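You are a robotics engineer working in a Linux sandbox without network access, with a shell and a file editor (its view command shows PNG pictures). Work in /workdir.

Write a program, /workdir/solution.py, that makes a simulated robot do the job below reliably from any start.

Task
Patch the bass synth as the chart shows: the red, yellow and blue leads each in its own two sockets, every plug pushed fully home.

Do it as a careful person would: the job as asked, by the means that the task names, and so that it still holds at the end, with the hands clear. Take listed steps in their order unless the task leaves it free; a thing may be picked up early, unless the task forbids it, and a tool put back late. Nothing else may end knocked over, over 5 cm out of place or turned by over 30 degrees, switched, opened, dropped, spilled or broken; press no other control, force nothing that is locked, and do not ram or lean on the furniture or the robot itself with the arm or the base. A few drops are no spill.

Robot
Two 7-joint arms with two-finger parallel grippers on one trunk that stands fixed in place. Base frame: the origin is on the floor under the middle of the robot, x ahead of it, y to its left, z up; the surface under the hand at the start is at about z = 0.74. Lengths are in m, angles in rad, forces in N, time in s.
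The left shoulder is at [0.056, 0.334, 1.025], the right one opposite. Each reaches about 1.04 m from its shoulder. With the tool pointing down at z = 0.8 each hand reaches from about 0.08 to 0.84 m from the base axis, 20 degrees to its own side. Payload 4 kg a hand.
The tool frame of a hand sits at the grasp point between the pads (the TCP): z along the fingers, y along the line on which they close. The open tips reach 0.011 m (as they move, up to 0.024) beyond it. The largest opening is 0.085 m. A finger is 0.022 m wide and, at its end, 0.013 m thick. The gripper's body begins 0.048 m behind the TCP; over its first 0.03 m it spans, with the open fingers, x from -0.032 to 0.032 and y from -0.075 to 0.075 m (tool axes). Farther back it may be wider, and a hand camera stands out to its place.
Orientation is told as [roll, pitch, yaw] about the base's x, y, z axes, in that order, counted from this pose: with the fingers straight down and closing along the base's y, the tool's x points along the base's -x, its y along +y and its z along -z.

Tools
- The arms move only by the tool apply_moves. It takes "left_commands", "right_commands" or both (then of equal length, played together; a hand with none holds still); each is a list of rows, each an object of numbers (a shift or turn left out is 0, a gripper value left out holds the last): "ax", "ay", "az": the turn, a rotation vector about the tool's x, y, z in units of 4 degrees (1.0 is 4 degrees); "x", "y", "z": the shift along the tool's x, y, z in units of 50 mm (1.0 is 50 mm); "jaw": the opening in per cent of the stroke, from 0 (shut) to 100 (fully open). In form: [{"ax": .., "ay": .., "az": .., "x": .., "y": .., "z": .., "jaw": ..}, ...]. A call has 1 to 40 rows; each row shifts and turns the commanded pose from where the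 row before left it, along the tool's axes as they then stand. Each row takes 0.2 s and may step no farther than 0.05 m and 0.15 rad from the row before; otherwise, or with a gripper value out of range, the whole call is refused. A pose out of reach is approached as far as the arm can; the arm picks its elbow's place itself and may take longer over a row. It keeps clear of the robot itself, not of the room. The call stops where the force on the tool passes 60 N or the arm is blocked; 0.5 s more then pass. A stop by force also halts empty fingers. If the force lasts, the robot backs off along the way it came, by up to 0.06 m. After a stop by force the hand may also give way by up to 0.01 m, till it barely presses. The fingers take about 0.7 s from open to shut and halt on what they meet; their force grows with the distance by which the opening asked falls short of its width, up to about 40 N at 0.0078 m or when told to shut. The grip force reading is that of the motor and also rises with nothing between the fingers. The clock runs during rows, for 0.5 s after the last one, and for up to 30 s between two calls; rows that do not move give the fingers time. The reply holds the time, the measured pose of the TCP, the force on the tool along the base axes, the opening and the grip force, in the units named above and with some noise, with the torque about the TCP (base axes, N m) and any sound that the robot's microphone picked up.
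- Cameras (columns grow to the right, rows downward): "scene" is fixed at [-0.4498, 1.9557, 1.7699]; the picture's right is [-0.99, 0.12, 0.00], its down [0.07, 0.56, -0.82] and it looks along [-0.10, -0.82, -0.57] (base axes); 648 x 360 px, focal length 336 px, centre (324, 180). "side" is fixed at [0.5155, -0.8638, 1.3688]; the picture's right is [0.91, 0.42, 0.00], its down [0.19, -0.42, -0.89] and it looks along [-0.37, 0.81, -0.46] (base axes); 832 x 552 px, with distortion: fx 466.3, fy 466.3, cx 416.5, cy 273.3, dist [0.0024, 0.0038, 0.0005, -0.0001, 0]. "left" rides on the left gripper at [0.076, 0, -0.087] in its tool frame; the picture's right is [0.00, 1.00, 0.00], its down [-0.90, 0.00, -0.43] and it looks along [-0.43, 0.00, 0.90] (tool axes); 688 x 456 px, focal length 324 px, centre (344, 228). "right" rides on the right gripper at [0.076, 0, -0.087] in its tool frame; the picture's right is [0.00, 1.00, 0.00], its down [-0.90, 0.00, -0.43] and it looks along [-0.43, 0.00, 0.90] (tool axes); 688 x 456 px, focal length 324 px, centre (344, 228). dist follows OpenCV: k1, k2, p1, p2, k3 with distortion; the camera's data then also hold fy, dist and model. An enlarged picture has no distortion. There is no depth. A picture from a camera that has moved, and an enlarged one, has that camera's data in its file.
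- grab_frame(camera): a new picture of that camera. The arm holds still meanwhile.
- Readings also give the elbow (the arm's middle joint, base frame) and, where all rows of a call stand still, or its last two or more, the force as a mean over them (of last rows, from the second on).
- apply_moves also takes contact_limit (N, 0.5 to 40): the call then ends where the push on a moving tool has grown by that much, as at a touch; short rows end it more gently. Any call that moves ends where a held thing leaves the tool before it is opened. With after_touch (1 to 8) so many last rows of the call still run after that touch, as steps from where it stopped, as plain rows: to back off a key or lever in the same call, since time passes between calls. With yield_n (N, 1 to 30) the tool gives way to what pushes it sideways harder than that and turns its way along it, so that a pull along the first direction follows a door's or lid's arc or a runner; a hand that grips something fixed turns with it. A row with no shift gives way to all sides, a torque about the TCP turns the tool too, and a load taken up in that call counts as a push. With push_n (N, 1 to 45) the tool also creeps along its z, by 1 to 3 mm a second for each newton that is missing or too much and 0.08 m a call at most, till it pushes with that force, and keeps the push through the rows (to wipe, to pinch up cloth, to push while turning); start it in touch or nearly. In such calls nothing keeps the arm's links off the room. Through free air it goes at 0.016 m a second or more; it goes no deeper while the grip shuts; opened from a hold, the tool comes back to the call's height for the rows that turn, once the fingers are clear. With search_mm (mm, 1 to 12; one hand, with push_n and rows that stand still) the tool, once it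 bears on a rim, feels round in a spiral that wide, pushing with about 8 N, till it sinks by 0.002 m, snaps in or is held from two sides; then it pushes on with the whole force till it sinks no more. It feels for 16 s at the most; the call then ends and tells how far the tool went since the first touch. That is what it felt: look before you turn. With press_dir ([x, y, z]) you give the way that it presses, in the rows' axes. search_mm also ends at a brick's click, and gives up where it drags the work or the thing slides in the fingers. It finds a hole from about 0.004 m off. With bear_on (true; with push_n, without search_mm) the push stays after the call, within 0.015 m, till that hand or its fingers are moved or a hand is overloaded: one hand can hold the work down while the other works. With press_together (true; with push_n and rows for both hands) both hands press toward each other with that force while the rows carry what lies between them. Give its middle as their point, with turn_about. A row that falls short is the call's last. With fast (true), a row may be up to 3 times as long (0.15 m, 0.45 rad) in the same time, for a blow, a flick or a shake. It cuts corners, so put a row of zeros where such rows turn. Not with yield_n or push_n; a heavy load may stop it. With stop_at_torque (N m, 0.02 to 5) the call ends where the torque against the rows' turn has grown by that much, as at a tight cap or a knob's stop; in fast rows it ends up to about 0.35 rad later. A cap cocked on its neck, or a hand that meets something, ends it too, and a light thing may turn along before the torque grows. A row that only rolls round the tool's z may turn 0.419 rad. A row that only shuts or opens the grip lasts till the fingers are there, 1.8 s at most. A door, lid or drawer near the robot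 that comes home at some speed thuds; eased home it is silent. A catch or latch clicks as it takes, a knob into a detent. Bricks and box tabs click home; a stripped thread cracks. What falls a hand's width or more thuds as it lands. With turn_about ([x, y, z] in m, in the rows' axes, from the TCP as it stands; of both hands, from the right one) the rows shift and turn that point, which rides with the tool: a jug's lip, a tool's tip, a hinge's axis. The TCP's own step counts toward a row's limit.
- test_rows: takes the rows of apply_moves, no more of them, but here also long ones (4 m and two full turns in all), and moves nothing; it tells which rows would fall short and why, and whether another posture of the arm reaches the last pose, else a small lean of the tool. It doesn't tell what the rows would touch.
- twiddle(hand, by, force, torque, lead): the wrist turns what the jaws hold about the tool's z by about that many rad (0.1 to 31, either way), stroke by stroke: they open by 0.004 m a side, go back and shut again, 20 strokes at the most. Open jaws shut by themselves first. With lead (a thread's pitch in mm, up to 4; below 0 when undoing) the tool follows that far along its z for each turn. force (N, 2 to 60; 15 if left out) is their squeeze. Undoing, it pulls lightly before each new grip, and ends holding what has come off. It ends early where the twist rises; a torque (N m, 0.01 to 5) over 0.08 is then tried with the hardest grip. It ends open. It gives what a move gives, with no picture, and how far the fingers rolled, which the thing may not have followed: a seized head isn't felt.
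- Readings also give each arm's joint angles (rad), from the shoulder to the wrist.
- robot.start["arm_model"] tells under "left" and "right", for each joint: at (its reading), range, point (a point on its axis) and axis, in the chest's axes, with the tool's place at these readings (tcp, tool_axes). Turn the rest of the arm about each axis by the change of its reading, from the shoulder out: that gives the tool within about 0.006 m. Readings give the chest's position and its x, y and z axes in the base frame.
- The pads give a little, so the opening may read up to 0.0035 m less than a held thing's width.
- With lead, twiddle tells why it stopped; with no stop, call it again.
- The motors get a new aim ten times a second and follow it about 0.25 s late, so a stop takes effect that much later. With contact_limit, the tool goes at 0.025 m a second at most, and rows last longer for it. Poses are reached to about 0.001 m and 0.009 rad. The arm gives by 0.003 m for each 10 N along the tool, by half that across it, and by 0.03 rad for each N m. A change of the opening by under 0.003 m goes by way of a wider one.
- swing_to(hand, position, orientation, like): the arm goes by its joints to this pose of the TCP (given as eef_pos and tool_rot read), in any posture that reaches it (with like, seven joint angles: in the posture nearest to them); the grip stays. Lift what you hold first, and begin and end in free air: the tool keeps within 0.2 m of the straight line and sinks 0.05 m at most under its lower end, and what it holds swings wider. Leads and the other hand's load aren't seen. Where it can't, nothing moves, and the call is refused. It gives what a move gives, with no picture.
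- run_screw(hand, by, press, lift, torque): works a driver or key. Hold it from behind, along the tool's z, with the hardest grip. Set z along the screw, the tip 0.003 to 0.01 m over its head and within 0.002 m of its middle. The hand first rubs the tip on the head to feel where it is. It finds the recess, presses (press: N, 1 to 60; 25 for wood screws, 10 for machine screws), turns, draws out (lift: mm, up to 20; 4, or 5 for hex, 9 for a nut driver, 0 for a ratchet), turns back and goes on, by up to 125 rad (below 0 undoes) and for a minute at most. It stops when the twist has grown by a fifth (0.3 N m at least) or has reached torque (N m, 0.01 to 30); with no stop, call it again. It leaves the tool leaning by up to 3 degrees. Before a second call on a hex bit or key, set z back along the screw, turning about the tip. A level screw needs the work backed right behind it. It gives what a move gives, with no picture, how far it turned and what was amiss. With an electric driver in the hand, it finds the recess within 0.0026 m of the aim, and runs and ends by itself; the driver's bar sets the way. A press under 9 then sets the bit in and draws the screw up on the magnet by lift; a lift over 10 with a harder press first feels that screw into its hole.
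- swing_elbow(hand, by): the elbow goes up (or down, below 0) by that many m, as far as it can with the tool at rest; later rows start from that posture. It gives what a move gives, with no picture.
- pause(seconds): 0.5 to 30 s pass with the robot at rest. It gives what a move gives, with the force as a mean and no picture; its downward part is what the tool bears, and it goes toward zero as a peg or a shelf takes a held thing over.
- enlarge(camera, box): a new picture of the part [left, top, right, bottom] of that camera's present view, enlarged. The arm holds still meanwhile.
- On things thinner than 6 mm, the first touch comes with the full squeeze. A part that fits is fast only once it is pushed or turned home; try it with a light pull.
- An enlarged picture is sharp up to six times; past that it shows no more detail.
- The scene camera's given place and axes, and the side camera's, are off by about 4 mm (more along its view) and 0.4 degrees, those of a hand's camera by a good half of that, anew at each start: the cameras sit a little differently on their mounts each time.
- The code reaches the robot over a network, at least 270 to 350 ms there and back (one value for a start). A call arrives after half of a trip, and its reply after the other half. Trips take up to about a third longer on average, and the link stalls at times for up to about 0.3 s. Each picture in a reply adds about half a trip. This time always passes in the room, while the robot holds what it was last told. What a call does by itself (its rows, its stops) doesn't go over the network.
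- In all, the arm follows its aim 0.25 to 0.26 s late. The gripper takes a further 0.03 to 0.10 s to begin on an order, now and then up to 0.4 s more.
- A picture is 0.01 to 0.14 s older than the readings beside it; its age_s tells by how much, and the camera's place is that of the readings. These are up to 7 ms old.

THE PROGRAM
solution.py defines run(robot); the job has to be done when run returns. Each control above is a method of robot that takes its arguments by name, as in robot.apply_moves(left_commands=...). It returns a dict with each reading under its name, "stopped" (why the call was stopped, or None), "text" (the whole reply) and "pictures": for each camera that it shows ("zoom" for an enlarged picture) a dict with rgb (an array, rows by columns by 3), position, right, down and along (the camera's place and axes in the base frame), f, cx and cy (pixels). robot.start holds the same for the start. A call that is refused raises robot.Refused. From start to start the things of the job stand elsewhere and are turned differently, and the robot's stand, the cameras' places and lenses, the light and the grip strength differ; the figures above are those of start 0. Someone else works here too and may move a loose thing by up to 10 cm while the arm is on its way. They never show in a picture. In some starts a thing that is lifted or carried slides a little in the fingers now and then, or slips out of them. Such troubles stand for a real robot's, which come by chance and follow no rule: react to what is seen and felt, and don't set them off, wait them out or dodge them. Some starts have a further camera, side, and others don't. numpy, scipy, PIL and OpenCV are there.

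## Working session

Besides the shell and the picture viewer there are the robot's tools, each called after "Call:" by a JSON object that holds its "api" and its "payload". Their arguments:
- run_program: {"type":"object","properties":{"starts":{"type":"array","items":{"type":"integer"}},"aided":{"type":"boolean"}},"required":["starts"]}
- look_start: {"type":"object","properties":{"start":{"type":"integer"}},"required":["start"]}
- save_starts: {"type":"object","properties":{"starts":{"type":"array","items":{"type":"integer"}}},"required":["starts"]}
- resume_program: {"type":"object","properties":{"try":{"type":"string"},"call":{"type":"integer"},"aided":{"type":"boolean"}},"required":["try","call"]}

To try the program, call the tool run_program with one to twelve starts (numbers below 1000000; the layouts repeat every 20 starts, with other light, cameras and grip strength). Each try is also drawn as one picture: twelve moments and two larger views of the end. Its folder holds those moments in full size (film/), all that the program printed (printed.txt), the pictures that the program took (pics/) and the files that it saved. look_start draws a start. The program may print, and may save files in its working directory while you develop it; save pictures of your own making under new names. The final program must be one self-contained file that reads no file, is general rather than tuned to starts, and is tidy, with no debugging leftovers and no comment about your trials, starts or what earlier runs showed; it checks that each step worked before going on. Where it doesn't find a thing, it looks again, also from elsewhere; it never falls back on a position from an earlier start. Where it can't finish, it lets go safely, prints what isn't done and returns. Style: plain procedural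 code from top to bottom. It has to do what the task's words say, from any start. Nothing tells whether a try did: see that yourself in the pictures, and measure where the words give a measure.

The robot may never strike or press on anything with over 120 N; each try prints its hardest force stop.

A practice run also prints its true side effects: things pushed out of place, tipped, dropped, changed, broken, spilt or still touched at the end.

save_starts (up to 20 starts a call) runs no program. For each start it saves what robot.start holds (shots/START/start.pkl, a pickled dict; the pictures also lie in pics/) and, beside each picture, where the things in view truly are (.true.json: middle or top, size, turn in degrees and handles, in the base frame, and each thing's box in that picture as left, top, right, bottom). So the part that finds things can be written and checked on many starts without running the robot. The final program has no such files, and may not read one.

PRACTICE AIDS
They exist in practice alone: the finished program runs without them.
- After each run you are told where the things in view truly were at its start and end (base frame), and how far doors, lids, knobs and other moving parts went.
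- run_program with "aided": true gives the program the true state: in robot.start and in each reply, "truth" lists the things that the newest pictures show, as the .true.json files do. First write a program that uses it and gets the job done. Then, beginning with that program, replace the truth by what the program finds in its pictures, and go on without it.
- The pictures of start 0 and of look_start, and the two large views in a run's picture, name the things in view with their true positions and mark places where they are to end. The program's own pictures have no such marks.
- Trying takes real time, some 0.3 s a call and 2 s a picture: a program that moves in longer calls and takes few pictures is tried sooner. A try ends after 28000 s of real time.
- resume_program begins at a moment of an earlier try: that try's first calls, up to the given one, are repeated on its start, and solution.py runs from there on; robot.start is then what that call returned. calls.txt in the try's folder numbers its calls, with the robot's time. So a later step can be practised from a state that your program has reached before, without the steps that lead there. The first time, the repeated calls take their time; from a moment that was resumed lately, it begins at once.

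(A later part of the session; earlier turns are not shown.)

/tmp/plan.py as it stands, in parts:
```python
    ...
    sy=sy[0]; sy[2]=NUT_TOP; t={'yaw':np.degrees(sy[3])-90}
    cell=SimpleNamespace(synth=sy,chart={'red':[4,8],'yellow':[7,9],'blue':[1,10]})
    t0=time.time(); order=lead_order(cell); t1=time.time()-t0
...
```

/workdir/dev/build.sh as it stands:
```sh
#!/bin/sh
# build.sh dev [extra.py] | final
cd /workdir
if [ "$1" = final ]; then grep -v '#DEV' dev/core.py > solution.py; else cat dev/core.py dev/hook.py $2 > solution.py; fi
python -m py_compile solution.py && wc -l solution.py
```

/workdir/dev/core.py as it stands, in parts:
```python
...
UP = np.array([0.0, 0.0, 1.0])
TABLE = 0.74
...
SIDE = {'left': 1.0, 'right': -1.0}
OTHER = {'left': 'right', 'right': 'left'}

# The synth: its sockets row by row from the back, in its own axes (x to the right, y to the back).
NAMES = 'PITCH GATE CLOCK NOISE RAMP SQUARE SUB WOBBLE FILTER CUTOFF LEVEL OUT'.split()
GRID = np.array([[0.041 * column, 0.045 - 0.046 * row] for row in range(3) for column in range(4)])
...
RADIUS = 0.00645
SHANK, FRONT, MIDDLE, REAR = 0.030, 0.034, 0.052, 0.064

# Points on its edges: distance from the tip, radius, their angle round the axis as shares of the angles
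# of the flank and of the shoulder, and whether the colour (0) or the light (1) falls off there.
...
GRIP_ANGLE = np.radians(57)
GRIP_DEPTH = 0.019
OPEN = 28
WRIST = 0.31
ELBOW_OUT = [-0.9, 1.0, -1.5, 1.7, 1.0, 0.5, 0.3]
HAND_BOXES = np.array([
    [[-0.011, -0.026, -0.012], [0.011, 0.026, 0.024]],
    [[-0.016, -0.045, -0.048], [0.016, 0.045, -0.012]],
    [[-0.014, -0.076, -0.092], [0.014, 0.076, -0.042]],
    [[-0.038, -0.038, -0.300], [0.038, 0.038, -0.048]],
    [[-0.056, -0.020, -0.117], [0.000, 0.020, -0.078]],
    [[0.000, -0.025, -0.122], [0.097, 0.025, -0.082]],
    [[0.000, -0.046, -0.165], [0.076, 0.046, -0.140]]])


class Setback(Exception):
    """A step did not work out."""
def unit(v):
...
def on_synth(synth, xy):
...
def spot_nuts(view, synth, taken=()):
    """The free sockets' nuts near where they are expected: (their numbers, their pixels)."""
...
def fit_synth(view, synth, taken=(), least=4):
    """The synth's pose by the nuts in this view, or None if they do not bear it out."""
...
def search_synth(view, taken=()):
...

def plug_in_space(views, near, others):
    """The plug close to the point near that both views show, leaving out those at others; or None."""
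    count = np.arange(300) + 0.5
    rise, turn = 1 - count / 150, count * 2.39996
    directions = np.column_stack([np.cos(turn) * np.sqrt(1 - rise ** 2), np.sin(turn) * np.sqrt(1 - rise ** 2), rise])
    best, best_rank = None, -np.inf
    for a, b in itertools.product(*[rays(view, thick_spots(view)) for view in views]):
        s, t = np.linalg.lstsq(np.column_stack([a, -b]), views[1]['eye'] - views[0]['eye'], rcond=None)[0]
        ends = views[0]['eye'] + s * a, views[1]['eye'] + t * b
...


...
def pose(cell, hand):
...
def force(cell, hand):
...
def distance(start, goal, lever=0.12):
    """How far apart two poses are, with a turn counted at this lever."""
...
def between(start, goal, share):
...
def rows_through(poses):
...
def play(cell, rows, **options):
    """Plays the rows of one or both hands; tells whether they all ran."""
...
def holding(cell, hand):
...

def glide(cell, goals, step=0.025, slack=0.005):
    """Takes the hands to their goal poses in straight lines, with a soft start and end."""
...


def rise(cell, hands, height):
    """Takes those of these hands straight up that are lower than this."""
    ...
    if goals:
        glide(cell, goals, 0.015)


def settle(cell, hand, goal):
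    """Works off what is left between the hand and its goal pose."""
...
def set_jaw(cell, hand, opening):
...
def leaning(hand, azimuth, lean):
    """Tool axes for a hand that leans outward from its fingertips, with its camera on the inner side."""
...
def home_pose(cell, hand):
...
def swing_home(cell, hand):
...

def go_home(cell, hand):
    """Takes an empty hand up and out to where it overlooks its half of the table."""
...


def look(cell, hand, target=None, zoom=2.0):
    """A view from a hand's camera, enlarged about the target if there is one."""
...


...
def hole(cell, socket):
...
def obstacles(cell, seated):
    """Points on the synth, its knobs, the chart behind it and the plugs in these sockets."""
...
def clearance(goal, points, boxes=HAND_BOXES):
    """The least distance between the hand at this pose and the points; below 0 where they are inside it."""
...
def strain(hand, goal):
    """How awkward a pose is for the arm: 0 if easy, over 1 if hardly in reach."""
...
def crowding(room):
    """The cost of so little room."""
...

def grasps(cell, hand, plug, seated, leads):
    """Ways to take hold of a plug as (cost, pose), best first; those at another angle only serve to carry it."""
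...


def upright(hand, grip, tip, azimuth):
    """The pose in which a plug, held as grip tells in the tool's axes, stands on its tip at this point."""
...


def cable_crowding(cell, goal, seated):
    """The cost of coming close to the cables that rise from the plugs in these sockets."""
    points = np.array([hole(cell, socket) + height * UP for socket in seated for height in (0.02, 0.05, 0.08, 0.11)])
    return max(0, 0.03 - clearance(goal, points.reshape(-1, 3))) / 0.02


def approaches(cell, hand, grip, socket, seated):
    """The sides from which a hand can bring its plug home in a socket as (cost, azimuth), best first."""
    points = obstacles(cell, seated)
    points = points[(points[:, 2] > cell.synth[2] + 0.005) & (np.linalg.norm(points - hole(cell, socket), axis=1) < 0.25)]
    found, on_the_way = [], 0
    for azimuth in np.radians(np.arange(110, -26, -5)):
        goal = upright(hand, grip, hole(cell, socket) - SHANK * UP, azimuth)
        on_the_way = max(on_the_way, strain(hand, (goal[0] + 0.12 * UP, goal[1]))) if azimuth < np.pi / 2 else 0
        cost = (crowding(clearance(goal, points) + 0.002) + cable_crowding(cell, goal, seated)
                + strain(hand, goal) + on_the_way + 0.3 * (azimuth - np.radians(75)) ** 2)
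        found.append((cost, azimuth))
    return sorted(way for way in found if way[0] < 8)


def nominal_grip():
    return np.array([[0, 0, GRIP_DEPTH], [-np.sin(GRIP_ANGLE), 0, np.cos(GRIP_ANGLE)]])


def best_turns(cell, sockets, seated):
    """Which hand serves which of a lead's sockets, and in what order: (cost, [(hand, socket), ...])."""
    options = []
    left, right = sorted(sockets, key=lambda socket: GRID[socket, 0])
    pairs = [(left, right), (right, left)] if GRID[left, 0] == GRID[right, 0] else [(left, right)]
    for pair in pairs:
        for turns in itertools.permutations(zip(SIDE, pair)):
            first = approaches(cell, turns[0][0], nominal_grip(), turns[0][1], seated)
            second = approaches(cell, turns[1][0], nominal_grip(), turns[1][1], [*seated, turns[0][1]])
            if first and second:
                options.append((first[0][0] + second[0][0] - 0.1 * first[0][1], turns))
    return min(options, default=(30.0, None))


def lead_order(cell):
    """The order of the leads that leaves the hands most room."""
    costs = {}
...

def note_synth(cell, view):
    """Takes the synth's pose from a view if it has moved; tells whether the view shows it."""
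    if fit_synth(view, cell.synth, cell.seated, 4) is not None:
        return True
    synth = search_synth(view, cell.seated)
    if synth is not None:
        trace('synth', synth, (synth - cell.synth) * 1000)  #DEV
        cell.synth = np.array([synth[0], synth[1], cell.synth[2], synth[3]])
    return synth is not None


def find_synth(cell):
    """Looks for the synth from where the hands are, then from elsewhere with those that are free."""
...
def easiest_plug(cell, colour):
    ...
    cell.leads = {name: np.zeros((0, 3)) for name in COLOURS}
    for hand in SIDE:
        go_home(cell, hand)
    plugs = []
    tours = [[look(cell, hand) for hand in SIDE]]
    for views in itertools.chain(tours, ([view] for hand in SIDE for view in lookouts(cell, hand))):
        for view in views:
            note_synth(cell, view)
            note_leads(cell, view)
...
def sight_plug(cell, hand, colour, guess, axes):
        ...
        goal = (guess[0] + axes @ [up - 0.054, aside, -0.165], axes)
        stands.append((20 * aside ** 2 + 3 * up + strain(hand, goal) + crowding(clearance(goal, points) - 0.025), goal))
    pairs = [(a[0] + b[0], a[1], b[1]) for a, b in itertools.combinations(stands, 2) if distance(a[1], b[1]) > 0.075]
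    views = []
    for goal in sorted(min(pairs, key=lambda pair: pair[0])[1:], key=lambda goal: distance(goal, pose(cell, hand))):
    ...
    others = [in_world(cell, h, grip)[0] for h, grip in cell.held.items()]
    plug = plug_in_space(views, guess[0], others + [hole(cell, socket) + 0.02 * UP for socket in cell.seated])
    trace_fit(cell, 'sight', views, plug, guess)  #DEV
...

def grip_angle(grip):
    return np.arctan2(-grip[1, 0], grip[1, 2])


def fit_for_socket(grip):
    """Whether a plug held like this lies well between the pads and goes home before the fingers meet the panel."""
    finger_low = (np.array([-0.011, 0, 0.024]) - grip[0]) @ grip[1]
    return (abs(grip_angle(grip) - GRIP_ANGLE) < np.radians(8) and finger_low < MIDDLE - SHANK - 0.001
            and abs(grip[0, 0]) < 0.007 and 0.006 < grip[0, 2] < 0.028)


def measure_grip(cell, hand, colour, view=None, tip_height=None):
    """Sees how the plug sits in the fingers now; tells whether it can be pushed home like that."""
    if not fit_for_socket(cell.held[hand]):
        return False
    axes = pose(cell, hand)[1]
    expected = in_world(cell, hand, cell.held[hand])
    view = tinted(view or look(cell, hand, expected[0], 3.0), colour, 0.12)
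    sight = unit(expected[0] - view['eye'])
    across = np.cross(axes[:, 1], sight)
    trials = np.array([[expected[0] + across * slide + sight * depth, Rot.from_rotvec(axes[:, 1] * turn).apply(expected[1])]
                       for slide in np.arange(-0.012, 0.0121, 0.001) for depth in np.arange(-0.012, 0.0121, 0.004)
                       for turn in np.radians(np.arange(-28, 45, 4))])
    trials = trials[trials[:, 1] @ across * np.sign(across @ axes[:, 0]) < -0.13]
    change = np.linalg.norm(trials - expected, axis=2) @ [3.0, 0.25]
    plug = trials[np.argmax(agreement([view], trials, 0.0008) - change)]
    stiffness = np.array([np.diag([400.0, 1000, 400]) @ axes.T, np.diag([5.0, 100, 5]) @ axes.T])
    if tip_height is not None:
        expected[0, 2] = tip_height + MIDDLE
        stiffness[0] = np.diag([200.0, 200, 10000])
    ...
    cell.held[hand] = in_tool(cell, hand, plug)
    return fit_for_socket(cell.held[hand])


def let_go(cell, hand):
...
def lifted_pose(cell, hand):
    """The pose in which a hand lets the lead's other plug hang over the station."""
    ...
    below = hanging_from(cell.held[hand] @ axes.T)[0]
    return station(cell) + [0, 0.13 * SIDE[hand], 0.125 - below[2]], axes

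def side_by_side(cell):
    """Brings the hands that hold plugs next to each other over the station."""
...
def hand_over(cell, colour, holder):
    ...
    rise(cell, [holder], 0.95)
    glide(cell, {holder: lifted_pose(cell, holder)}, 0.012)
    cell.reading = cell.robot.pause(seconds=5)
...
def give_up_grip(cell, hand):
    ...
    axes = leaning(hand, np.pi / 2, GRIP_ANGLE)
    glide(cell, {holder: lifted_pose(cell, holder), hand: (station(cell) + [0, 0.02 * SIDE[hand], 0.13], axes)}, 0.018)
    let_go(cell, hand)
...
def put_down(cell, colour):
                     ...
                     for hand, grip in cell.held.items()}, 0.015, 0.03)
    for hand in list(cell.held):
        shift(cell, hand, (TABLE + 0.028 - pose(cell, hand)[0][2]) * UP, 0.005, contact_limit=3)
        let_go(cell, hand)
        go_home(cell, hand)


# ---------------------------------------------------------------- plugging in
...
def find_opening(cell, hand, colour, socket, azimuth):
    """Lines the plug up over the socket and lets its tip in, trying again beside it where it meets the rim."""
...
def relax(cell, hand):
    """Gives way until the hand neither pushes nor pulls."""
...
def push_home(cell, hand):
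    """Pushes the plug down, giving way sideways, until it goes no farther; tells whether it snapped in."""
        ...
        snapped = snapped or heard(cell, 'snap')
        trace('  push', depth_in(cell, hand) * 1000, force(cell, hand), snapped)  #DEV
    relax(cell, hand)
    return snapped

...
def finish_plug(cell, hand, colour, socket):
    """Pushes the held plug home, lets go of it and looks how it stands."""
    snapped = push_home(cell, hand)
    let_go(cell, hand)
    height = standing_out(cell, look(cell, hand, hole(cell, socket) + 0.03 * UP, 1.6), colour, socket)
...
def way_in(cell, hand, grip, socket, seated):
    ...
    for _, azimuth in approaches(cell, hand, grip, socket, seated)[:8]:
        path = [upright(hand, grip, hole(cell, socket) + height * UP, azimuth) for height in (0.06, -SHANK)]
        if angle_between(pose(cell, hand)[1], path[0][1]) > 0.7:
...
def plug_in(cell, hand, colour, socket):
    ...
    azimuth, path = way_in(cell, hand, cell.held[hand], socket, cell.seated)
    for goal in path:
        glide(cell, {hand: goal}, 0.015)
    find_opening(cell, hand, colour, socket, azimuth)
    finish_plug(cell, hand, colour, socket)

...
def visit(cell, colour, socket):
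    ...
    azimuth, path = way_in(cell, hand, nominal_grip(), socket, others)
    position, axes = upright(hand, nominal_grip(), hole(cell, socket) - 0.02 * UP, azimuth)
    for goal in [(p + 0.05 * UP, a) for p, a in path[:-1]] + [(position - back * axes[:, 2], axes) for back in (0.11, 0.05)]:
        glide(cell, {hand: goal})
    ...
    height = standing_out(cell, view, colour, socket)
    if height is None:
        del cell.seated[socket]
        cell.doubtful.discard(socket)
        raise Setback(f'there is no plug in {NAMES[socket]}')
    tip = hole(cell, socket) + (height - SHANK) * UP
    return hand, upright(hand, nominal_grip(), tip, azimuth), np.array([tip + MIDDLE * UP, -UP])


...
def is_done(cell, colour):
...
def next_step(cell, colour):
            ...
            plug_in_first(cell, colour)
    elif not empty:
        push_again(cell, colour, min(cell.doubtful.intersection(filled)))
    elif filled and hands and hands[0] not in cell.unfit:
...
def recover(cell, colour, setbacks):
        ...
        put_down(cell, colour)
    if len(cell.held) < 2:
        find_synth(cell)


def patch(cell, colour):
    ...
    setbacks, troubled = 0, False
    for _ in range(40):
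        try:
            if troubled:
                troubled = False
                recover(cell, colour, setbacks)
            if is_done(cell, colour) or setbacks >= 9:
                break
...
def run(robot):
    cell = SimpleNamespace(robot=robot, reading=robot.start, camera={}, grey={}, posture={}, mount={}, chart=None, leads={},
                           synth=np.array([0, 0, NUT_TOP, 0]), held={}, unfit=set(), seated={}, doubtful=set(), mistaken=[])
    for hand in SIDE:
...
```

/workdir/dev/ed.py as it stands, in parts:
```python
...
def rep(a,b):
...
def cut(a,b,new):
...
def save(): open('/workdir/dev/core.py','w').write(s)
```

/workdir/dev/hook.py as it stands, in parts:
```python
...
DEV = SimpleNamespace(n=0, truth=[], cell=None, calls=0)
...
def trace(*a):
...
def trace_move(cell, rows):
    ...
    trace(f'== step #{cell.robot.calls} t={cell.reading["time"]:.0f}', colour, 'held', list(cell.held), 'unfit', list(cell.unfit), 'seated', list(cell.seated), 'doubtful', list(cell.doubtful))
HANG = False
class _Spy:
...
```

View /tmp/m.png

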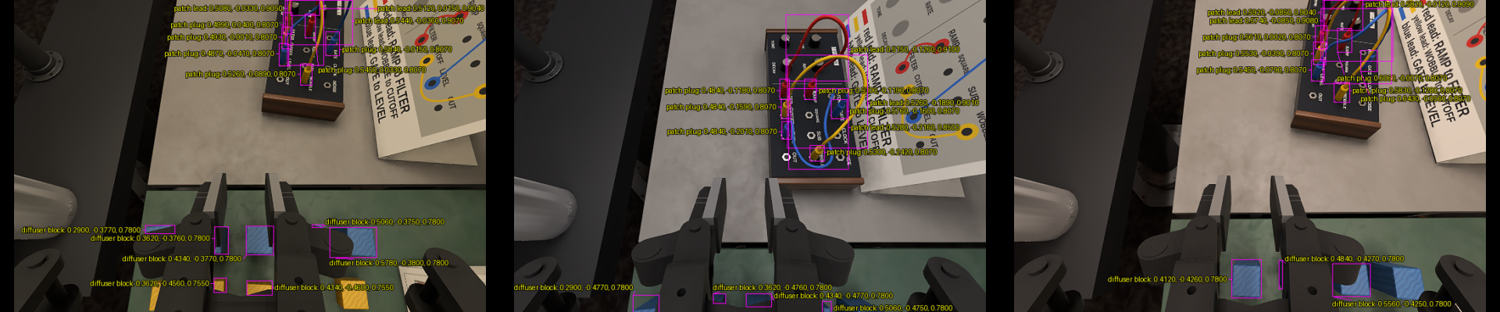

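```bash
cd /workdir && cp dev/core.py dev/core_v3.py && cat dev/ed.py && python - <<'EOF'
exec(open('dev/ed.py').read())
rep("""OTHER = {'left': 'right', 'right': 'left'}
""", """OTHER = {'left': 'right', 'right': 'left'}
TIME_LIMIT = 3600
""")
rep("""    [[0.000, -0.046, -0.165], [0.076, 0.046, -0.140]]])
""", """    [[0.000, -0.046, -0.165], [0.076, 0.046, -0.140]]])
HAND_POINTS = np.array([point for box in HAND_BOXES
                        for point in itertools.product(*[np.linspace(a, b, int((b - a) / 0.04) + 2) for a, b in box.T])])
""")
# plug_in_space: prior on elevation
rep('''def plug_in_space(views, near, others):
    """The plug close to the point near that both views show, leaving out those at others; or None."""''',
'''def plug_in_space(views, guess, others):
    """The plug that both views show lying or hanging about as guess tells, leaving out those at others; or None."""''')
rep("""    best, best_rank = None, -np.inf
""", """    directions = directions[np.abs(np.arcsin(rise) - np.arcsin(guess[1, 2])) < np.radians(60)]
    near, best, best_rank = guess[0], None, -np.inf
""")
rep("plug = plug_in_space(views, guess[0], others", "plug = plug_in_space(views, guess, others")

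cut("def glide(cell, goals", "def rise(", '''def near_cables(cell, poses):
    return any(position[2] < 0.99 and np.linalg.norm((position - hole(cell, socket))[:2]) < 0.13
               for position, _ in poses for socket in cell.seated)


def travel(cell, goals, step, **options):
    """Takes the hands toward their goal poses in straight lines, with a soft start and end; tells whether nothing stopped them."""
    starts = {hand: pose(cell, hand) for hand in goals}
    length = max(distance(starts[hand], goals[hand], 0.3) for hand in goals)
    shares = 0.5 - 0.5 * np.cos(np.linspace(0, np.pi, int(length / step) + 3))
    return play(cell, {hand: rows_through([between(starts[hand], goals[hand], s) for s in shares]) for hand in goals}, **options)


def glide(cell, goals, step=0.025, slack=0.005, wary=False):
    """Takes the hands to their goal poses, feeling their way near cables; where they meet something, they go back."""
    starts = {hand: pose(cell, hand) for hand in goals}
    wary = wary or near_cables(cell, [between(starts[hand], goals[hand], s) for hand in goals for s in (0, 0.5, 1)])
    for _ in range(2):
        for hand in goals:
            if cell.reading[hand + '_elbow'][2] < 1.0:
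                cell.reading = cell.robot.swing_elbow(hand=hand, by=0.12)
                trace_move(cell, [hand])  #DEV
        free = travel(cell, goals, step, **({'contact_limit': TOUCH} if wary else {}))
        if not all(holding(cell, hand) for hand in goals if hand in cell.held):
            raise Setback('a plug has slipped out of the fingers')
        if not free or any(np.linalg.norm(force(cell, hand)) > 2 * TOUCH for hand in goals):
            travel(cell, starts, step, contact_limit=2 * TOUCH)
            raise Setback('something is in the way')
        if all(distance(pose(cell, hand), goals[hand]) < slack for hand in goals):
            return
    raise Setback('a pose was not reached')


''')
rep("""OPEN = 28
""", """OPEN = 28
TOUCH = 6.0
""")
rep("""        glide(cell, goals, 0.015)


def settle""", """        glide(cell, goals, 0.015, wary=True)


def settle""")
cut("def go_home(", "def look(", '''def back_out(cell, hand):
    """Takes an empty hand back and up; where a cable has caught on it, it first draws farther back."""
    for _ in range(4):
        position, axes = pose(cell, hand)
        clear = position - 0.04 * axes[:, 2]
        if position[2] > 0.98 or travel(cell, {hand: (np.append(clear[:2], 1.0), axes)}, 0.02, contact_limit=TOUCH):
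            return
        for goal in (position, position - 0.05 * axes[:, 2]):
            travel(cell, {hand: (goal, axes)}, 0.02, contact_limit=TOUCH)
    raise Setback('a hand is caught')


def go_home(cell, hand):
    """Takes an empty hand up and out to where it overlooks its half of the table."""
    back_out(cell, hand)
    goal = home_pose(cell, hand)
    try:
        if distance(pose(cell, hand), goal) > 0.01:
            glide(cell, {hand: goal}, 0.03)
    except Setback:
        swing_home(cell, hand)
    if np.abs(cell.reading[hand + '_joint angles'] - cell.posture[hand]).max() > 0.45:
        swing_home(cell, hand)


''')
cut("def grasps(", "def upright(", '''def cable_crowding(cell, goal, seated):
    """The cost of coming close to the cables that rise from these sockets, and of reaching through their arches."""
    heights = np.arange(0.02, 0.15, 0.03)[:, None] * UP
    stems = np.reshape([hole(cell, socket) + heights[:4] for socket in seated], (-1, 3))
    arches = np.reshape([on_synth(cell.synth, place) + heights for pair in cell.chart.values() if set(pair) <= set(seated)
                         for place in np.linspace(*GRID[pair], 7)], (-1, 3))
    return max(0, 0.03 - clearance(goal, stems)) / 0.02 + 4 * (clearance(goal, arches) < 0)


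def hand_crowding(cell, hand, goal):
    """The cost of coming close to the other hand."""
    position, axes = pose(cell, OTHER[hand])
    return crowding(clearance(goal, position + HAND_POINTS @ axes.T) - 0.035)


def grasps(cell, hand, plug, seated, leads):
    """Ways to take hold of a plug as (cost, pose), best first; those at a wide or negative angle only serve to carry it."""
    points = obstacles(cell, seated)
    found = []
    for azimuth, (angle, cost) in itertools.product(np.radians(np.arange(-20, 141, 10)), GRASP_COSTS.items()):
        level = leaning(hand, azimuth, 0)[:, 1]
        y = unit(level - plug[1] * (level @ plug[1]))
        z = plug[1] * np.cos(np.radians(angle)) + np.cross(y, plug[1]) * np.sin(np.radians(angle))
        axes = np.column_stack([np.cross(y, z), y, z])
        if y @ level < 0.8 or z[2] > (0.1 if plug[0, 2] > TABLE + 0.14 else -0.3):
            continue
        lowest = plug[0, 2] - 0.011 * abs(axes[2, 0]) - 0.025 * abs(axes[2, 1]) - TABLE
        depth = max(GRIP_DEPTH, 0.024 + lowest / min(z[2], -0.1))
        goal, behind = (plug[0] - z * depth, axes), (plug[0] - z * 0.17, axes)
        if depth > 0.029 or (goal[0] + HAND_POINTS[HAND_POINTS[:, 2] < -0.012] @ axes.T)[:, 2].min() < TABLE + 0.008:
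            continue
        cost += (crowding(clearance(goal, points)) + min(1.5, crowding(clearance(goal, leads, HAND_BOXES[:1]) + 0.006))
                 + cable_crowding(cell, goal, seated) + hand_crowding(cell, hand, goal) + hand_crowding(cell, hand, behind)
                 + strain(hand, goal) + strain(hand, behind) / 2 + 2 * max(0, z[2] + 0.3)
                 + 0.3 * (azimuth - np.pi / 2) ** 2 + 3 * (1 - y @ level) + 20 * max(0, abs(plug[0, 1] - cell.synth[1]) - 0.3))
        found.append((cost, goal))
    return sorted((way for way in found if way[0] < 8), key=lambda way: way[0])


''')
rep("""GRIP_DEPTH = 0.019
""", """GRIP_DEPTH = 0.019
GRASP_COSTS = {57: 0.0, 50: 0.2, 90: 1.1, 125: 1.15, -55: 1.25, -90: 1.3, -125: 1.4}
""")
cut("""def cable_crowding(cell, goal, seated):
    \"\"\"The cost of coming close to the cables that rise from the plugs""", "def nominal_grip(", '''def grip_angle(grip):
    return np.arctan2(-grip[1, 0], grip[1, 2])


def stroke(grip):
    """How deep a plug held like this can be put in: home, or far enough to be gripped afresh, or not at all."""
    room = MIDDLE - np.max((HAND_POINTS - grip[0]) @ grip[1]) - 0.001
    if room < STARTED or grip_angle(grip) < np.radians(43) or abs(grip[0, 0]) > 0.012 or not 0.004 < grip[0, 2] < 0.029:
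        return 0.0
    return SHANK if room > SHANK and grip_angle(grip) < np.radians(65) and abs(grip[0, 0]) < 0.007 else STARTED


def approaches(cell, hand, grip, socket, seated):
    """The sides from which a hand can bring its plug into a socket as (cost, azimuth), best first."""
    points = obstacles(cell, seated)
    points = points[(points[:, 2] > cell.synth[2] + 0.005) & (np.linalg.norm(points - hole(cell, socket), axis=1) < 0.25)]
    found, on_the_way = [], 0
    for azimuth in np.radians(np.arange(110, -26, -5)):
        goal = upright(hand, grip, hole(cell, socket) - stroke(grip) * UP, azimuth)
        on_the_way = max(on_the_way, strain(hand, (goal[0] + 0.12 * UP, goal[1]))) if azimuth < np.pi / 2 else 0
        failures = sum(place == socket and abs(side - azimuth) < 0.15 for place, side in cell.failed)
        cost = (crowding(clearance(goal, points) + 0.002) + cable_crowding(cell, goal, seated)
                + strain(hand, goal) + on_the_way + 0.3 * (azimuth - np.radians(75)) ** 2)
        if cost < 8:
            found.append((cost + 0.5 * failures, azimuth))
    return sorted(found)


''')
rep("""SHANK, FRONT, MIDDLE, REAR = 0.030, 0.034, 0.052, 0.064
""", """SHANK, FRONT, MIDDLE, REAR = 0.030, 0.034, 0.052, 0.064
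STARTED = 0.014  # So deep in a socket, a plug stays there by itself.
""")
rep("""        stands.append((20 * aside ** 2 + 3 * up + strain(hand, goal) + crowding(clearance(goal, points) - 0.025), goal))
    pairs = [(a[0] + b[0], a[1], b[1]) for a, b in itertools.combinations(stands, 2) if distance(a[1], b[1]) > 0.075]
""", """        cost = (20 * aside ** 2 + 3 * up + strain(hand, goal) + crowding(clearance(goal, points) - 0.025)
                + cable_crowding(cell, goal, cell.seated) + hand_crowding(cell, hand, goal))
        if cost < 10:
            stands.append((cost, goal))
    pairs = [(a[0] + b[0], a[1], b[1]) for a, b in itertools.combinations(stands, 2) if distance(a[1], b[1]) > 0.075]
    if not pairs:
        return None
""")
cut("""def grip_angle(grip):
    return np.arctan2(-grip[1, 0], grip[1, 2])


def fit_for_socket""", "def measure_grip(", "")
rep('''tells whether it can be pushed home like that."""
    if not fit_for_socket(cell.held[hand]):''', '''tells whether it can be put into a socket like that."""
    if not stroke(cell.held[hand]):''')
rep("    return fit_for_socket(cell.held[hand])\n", "    return stroke(cell.held[hand]) > 0\n")
rep("0.13 * SIDE[hand], 0.125 - below[2]], axes", "0.13 * SIDE[hand], 0.17 - below[2]], axes")
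rep("[0, 0.02 * SIDE[hand], 0.13], axes)}, 0.018)", "[0, 0.02 * SIDE[hand], 0.175], axes)}, 0.018)")
rep("glide(cell, {holder: lifted_pose(cell, holder)}, 0.012)", "glide(cell, {holder: lifted_pose(cell, holder)}, 0.012, wary=True)")
rep('''    """Pushes the held plug home, lets go of it and looks how it stands."""
    snapped = push_home(cell, hand)
''', '''    """Pushes the held plug home if the grip allows that, lets go of it and looks how it stands."""
    snapped = stroke(cell.held[hand]) == SHANK and push_home(cell, hand)
    relax(cell, hand)
''')
rep("""snapped)  #DEV
    relax(cell, hand)
""", """snapped)  #DEV
""")
rep("for height in (0.06, -SHANK)]", "for height in (0.06, -stroke(grip))]")
rep("""    for goal in path:
        glide(cell, {hand: goal}, 0.015)
    find_opening(cell, hand, colour, socket, azimuth)
""", """    cell.failed.append((socket, azimuth))
    for goal in path:
        glide(cell, {hand: goal}, 0.015)
    find_opening(cell, hand, colour, socket, azimuth)
    cell.failed.pop()
""")
rep("""    position, axes = upright(hand, nominal_grip(), hole(cell, socket) - 0.02 * UP, azimuth)
""", """    cell.failed.append((socket, azimuth))
    position, axes = upright(hand, nominal_grip(), hole(cell, socket) - 0.02 * UP, azimuth)
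""")
rep("""    if height is None:
        del cell.seated[socket]
        cell.doubtful.discard(socket)
        raise Setback(f'there is no plug in {NAMES[socket]}')
""", """    if height is None:
        if socket in spot_nuts(view, cell.synth, others)[0]:
            del cell.seated[socket]
            cell.doubtful.discard(socket)
        raise Setback(f'no plug is seen in {NAMES[socket]}')
    cell.failed.pop()
""")
rep("""    elif not empty:
        push_again""", """    elif cell.doubtful.intersection(filled):
        push_again""")
rep("""    for hand in list(cell.held):
        if not holding(cell, hand):
            let_go(cell, hand)
    for hand in SIDE:
        if hand not in cell.held:
""", """    for hand in SIDE:
        relax(cell, hand)
        if hand in cell.held and not holding(cell, hand):
            let_go(cell, hand)
    for hand in SIDE:
        if hand not in cell.held:
""")
rep("for _ in range(40):\n        try:\n            if troubled", "for _ in range(60):\n        try:\n            if troubled")
rep("if is_done(cell, colour) or setbacks >= 9:", "if is_done(cell, colour) or setbacks >= 15 or cell.reading['time'] > TIME_LIMIT:")
rep("doubtful=set(), mistaken=[])", "doubtful=set(), mistaken=[], failed=[])")
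save()
EOF
sed -i 's/^HANG = False/HANG = False\nTIME_LIMIT = 1400/' dev/hook.py
sed -i "s/chart={'red':\[4,8\],'yellow':\[7,9\],'blue':\[1,10\]})/chart={'red':[4,8],'yellow':[7,9],'blue':[1,10]},failed=[])/" /tmp/plan.py; cp /tmp/plan.py dev/plan.py; cat dev/off.py; python /tmp/plan.py
```

```text
s=open('/workdir/dev/core.py').read()
def rep(a,b):
    global s
    assert s.count(a)>=1,a
    s=s.replace(a,b)
def cut(a,b,new):
    global s
    i=s.index(a); j=s.index(b,i) if b else len(s)
    s=s[:i]+new+s[j:]
def save(): open('/workdir/dev/core.py','w').write(s)
import sys,pickle,glob,time
exec(open('/workdir/dev/core.py').read())
np.set_printoptions(precision=3,suppress=True,linewidth=200)
def trace(*a): pass
def load(f):
    d=pickle.load(open(f,'rb')); d['rgb']=cv2.imdecode(d['png'],1)[:,:,::-1]
    return d,make_view(d,d['mount'],d['grey'])
def draw(v,plug,name):
    im=np.ascontiguousarray(v['rgb'][:,:,::-1]).copy(); pts,n,shown=outline(plug,v['eye'])
    for u,w in zip(project(v,pts[shown]),project(v,(pts+n*0.0006)[shown])):
        cv2.line(im,tuple(int(k) for k in np.round(u)),tuple(int(k) for k in np.round(w)),(0,255,0),1)
    cv2.circle(im,tuple(int(k) for k in np.round(project(v,plug[0]+plug[1]*MIDDLE))),2,(255,0,255),-1)
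    cv2.imwrite(name,im)
def truth_err(d,plug):
    c=plug[0]+plug[1]*(MIDDLE-0.039); ts=[t for t in d['truth'] if t['name']=='patch plug']
    if not ts: return 'no truth'
    t=min(ts,key=lambda t:np.linalg.norm(t['centre']-c))
    return f"err {np.round((c-t['centre'])*1000,1)} tilt {np.degrees(np.arccos(abs(plug[1,2]))):.1f}/{t['tilt']}"
0 [0.52 0.05] 1 L>GAT 75/0.0/c10 R>LEV 75/0.0/c10 L>CUT 75/0.0/c10 R>WOB 75/0.0/c10 L>RAM 75/0.0/c10 R>FIL 5/1.8/c8/r0.39/x0.20 4.6s
1 [0.545 0.031] -8 L>GAT 75/0.0/c10 R>LEV 75/0.0/c10 L>CUT 85/0.0/c10 R>WOB 75/0.0/c10 L>RAM 75/0.0/c10 R>FIL -5/1.6/c8/r0.43/x0.22 4.2s
2 [ 0.555 -0.033] -6 L>GAT 75/0.0/c10 R>LEV 75/0.0/c10 L>CUT 80/0.0/c10 R>WOB 75/0.0/c10 L>RAM 75/0.0/c10 R>FIL -5/2.1/c9/r0.38/x0.23 4.3s
3 [ 0.557 -0.035] -1 L>GAT 75/0.0/c10 R>LEV 75/0.0/c10 L>CUT 75/0.0/c10 R>WOB 75/0.0/c10 L>RAM 75/0.0/c10 R>FIL 0/2.0/c9/r0.35/x0.23 4.0s
4 [ 0.564 -0.   ] -4 L>GAT 75/0.0/c10 R>LEV 75/0.0/c10 L>CUT 80/0.0/c10 R>WOB 75/0.0/c10 L>RAM 75/0.0/c10 R>FIL -5/1.7/c9/r0.41/x0.24 3.9s
5 [ 0.619 -0.024] 0 L>GAT 75/0.0/c10 R>LEV 75/0.0/c10 L>CUT 75/0.0/c10 R>WOB 75/0.0/c10 L>RAM 75/0.0/c10 R>FIL 0/1.4/c9/r0.39/x0.30 4.3s
6 [ 0.589 -0.017] 2 L>GAT 75/0.0/c10 R>LEV 75/0.0/c10 L>CUT 75/0.0/c10 R>WOB 75/0.0/c10 L>RAM 75/0.0/c10 R>FIL 5/1.4/c9/r0.36/x0.27 3.8s
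7 [0.645 0.034] -11 L>GAT 75/0.0/c10 R>LEV 75/0.0/c10 L>CUT 85/0.0/c10 R>WOB 75/0.0/c10 L>RAM 80/0.0/c10 R>FIL -10/1.6/c9/r0.51/x0.33 3.8s
8 [0.54  0.002] 2 L>GAT 75/0.0/c10 R>LEV 75/0.0/c10 L>CUT 75/0.0/c10 R>WOB 75/0.0/c10 L>RAM 75/0.0/c10 R>FIL 5/1.9/c9/r0.35/x0.22 4.3s
9 [ 0.606 -0.007] -10 L>GAT 75/0.0/c10 R>LEV 75/0.0/c10 L>CUT 85/0.0/c10 R>WOB 75/0.0/c10 L>RAM 80/0.0/c10 R>FIL -10/1.6/c9/r0.45/x0.29 5.0s
10 [0.649 0.036] 7 L>GAT 75/0.0/c10 R>LEV 75/0.0/c10 L>CUT 75/0.0/c10 R>WOB 75/0.0/c10 L>RAM 75/0.0/c10 R>FIL 10/1.3/c9/r0.42/x0.33 5.2s
11 [ 0.564 -0.018] -6 L>GAT 75/0.0/c10 R>LEV 75/0.0/c10 L>CUT 80/0.0/c10 R>WOB 75/0.0/c10 L>RAM 75/0.0/c10 R>FIL -5/1.8/c9/r0.39/x0.24 4.9s
12 [0.53  0.013] -3 L>GAT 75/0.0/c10 R>LEV 75/0.0/c10 L>CUT 80/0.0/c10 R>WOB 75/0.0/c10 L>RAM 75/0.0/c10 R>FIL 0/2.0/c8/r0.38/x0.21 4.7s
13 [ 0.559 -0.058] -5 L>GAT 75/0.0/c10 R>LEV 75/0.0/c10 L>CUT 80/0.0/c10 R>WOB 75/0.0/c10 L>RAM 75/0.0/c10 R>FIL -5/2.2/c9/r0.36/x0.24 4.7s
14 [ 0.629 -0.   ] 2 L>GAT 75/0.0/c10 R>LEV 75/0.0/c10 L>CUT 75/0.0/c10 R>WOB 75/0.0/c10 L>RAM 75/0.0/c10 R>FIL 5/1.4/c9/r0.40/x0.31 4.8s
15 [ 0.522 -0.044] -6 L>GAT 75/0.0/c10 R>LEV 75/0.0/c10 L>CUT 80/0.0/c10 R>WOB 75/0.0/c10 L>RAM 75/0.0/c10 R>FIL -5/2.8/c9/r0.35/x0.20 4.0s
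16 [0.606 0.08 ] 4 L>GAT 75/0.0/c10 R>LEV 75/0.0/c10 L>CUT 75/0.0/c10 R>WOB 75/0.0/c10 L>RAM 75/0.0/c10 R>FIL 5/1.4/c9/r0.45/x0.28 4.9s
17 [ 0.534 -0.122] 0 R>RAM 75/0.0/c10 L>FIL 30/0.2/c10/r0.37/x0.25 L>GAT 110/1.8/c4 R>LEV 75/0.0/c10 R>WOB 75/0.0/c10 L>CUT 0/1.4/c9/r0.52/x0.21 5.1s
18 [0.602 0.065] -12 L>GAT 75/0.0/c10 R>LEV 75/0.0/c10 L>CUT 85/0.0/c10 R>WOB 75/0.0/c10 L>RAM 80/0.0/c10 R>FIL -10/1.6/c9/r0.51/x0.28 4.4s
19 [ 0.606 -0.082] 0 L>GAT 75/0.0/c10 R>LEV 75/0.0/c10 L>CUT 75/0.0/c10 R>WOB 75/0.0/c10 L>RAM 75/0.0/c10 R>FIL 0/1.7/c9/r0.34/x0.28 4.8s
```

```bash
cd /workdir && python - <<'EOF'
exec(open('dev/ed.py').read())
cut("def note_synth(", "def find_synth(", '''def note_synth(cell, view):
    """Takes the synth's pose from a view if it has moved; tells whether the view shows it."""
    known, found = fit_synth(view, cell.synth, cell.seated, 4), search_synth(view, cell.seated)
    nuts = [0 if synth is None else len(spot_nuts(view, synth, cell.seated)[0]) for synth in (known, found)]
    if nuts[1] > nuts[0] and np.linalg.norm((found - cell.synth)[:2]) > 0.004:
        trace('synth', found, (found - cell.synth) * 1000, nuts)  #DEV
        cell.synth = np.array([found[0], found[1], cell.synth[2], found[3]])
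    return any(nuts)


''')
rep("""    if len(cell.held) < 2:
        find_synth(cell)
""", """    if len(cell.held) == 2:
        side_by_side(cell)
    find_synth(cell)
""")
save()
EOF
cat > dev/faults.py <<'EOF'

# ======================= fault injection
LAYOUTS = np.array([[.52,.05],[.545,.031],[.555,-.033],[.557,-.035],[.564,0],[.619,-.024],[.589,-.017],[.645,.034],[.54,.002],[.606,-.007],[.649,.036],[.564,-.018],[.53,.013],[.559,-.058],[.629,0],[.522,-.044],[.606,.08],[.534,-.122],[.602,.065],[.606,-.082]])
exec(FAULT_TABLE)
FLT = SimpleNamespace(colour=None, todo=None, two=False)
def _slip(cell, hand):
    trace('INJECT slip', hand)
    set_jaw(cell, hand, 45); cell.robot.pause(seconds=1); set_jaw(cell, hand, 0)
def _due(name):
    if FLT.todo.get(FLT.colour) == name:
        del FLT.todo[FLT.colour]; trace('INJECT', FLT.colour, name); return True
_trace_state = trace_state
def trace_state(cell, colour):
    if FLT.todo is None:
        k = int(np.argmin(np.linalg.norm(LAYOUTS - cell.synth[:2], axis=1)))
        FLT.todo = dict(zip(('blue', 'yellow', 'red'), FAULTS.get(k, '- - -').split())); trace('FAULTS', k, FLT.todo)
    if colour != FLT.colour: FLT.two = False
    FLT.colour = colour
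    if _due('two'): FLT.two = True
    if len(cell.held) == 2 and _due('synth') or len(cell.held) == 1 and colour in cell.seated.values() and _due('synth2'):
        cell.synth = cell.synth + [-0.02, -0.06, 0, 0.12]
    _trace_state(cell, colour)
_glide = glide
def glide(cell, goals, *a, **k):
    _glide(cell, goals, *a, **k)
    if FLT.todo is None: return
    f = sys._getframe(1); c1, c2 = f.f_code.co_name, f.f_back.f_code.co_name
    hands = list(goals); n = list(cell.seated.values()).count(FLT.colour)
    if c1 == 'hand_over' and _due('lift') or (c1, c2) == ('rise', 'hand_over') and _due('lift0'): _slip(cell, hands[0])
    if c1 == 'close_on' and len(cell.held) == 1 and _due('holder'): _slip(cell, OTHER[hands[0]])
    if c1 == 'side_by_side' and len(hands) == 2:
        if _due('sideL'): _slip(cell, 'left')
        if _due('sideR'): _slip(cell, 'right')
    if c1 == 'plug_in_first':
        if _due('first'): _slip(cell, hands[0])
        if _due('waiter'): _slip(cell, hands[1])
    if c1 == 'find_opening':
        if n == 0 and _due('wait2'): _slip(cell, OTHER[hands[0]])
        if n == 1 and _due('second'): _slip(cell, hands[0])
_stroke = stroke
def stroke(grip):
    f = sys._getframe(1)
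    if FLT.two and f.f_code.co_name == 'finish_plug' and f.f_back.f_code.co_name == 'plug_in': return min(STARTED, _stroke(grip))
    return _stroke(grip)
_easiest = easiest_plug
def easiest_plug(cell, colour):
    hand, plug = _easiest(cell, colour)
    if _due('lead'): plug = np.array([plug[0] + [-0.06, 0.07, 0], Rot.from_rotvec([0, 0, 0.5]).apply(plug[1])])
    return hand, plug
EOF
cat > /tmp/ft.py <<'EOF'

FAULT_TABLE = """FAULTS = {0: 'lift two -', 1: 'sideL second -', 4: 'first - two', 5: 'wait2 lead synth', 6: 'synth sideR -', 7: 'holder - second', 8: '- waiter first', 9: 'lift0 synth2 wait2', 10: 'second first lead', 11: 'two wait2 sideL'}"""
EOF
sh dev/build.sh dev "/tmp/ft.py dev/faults.py"
```

```text
1462 solution.py
```

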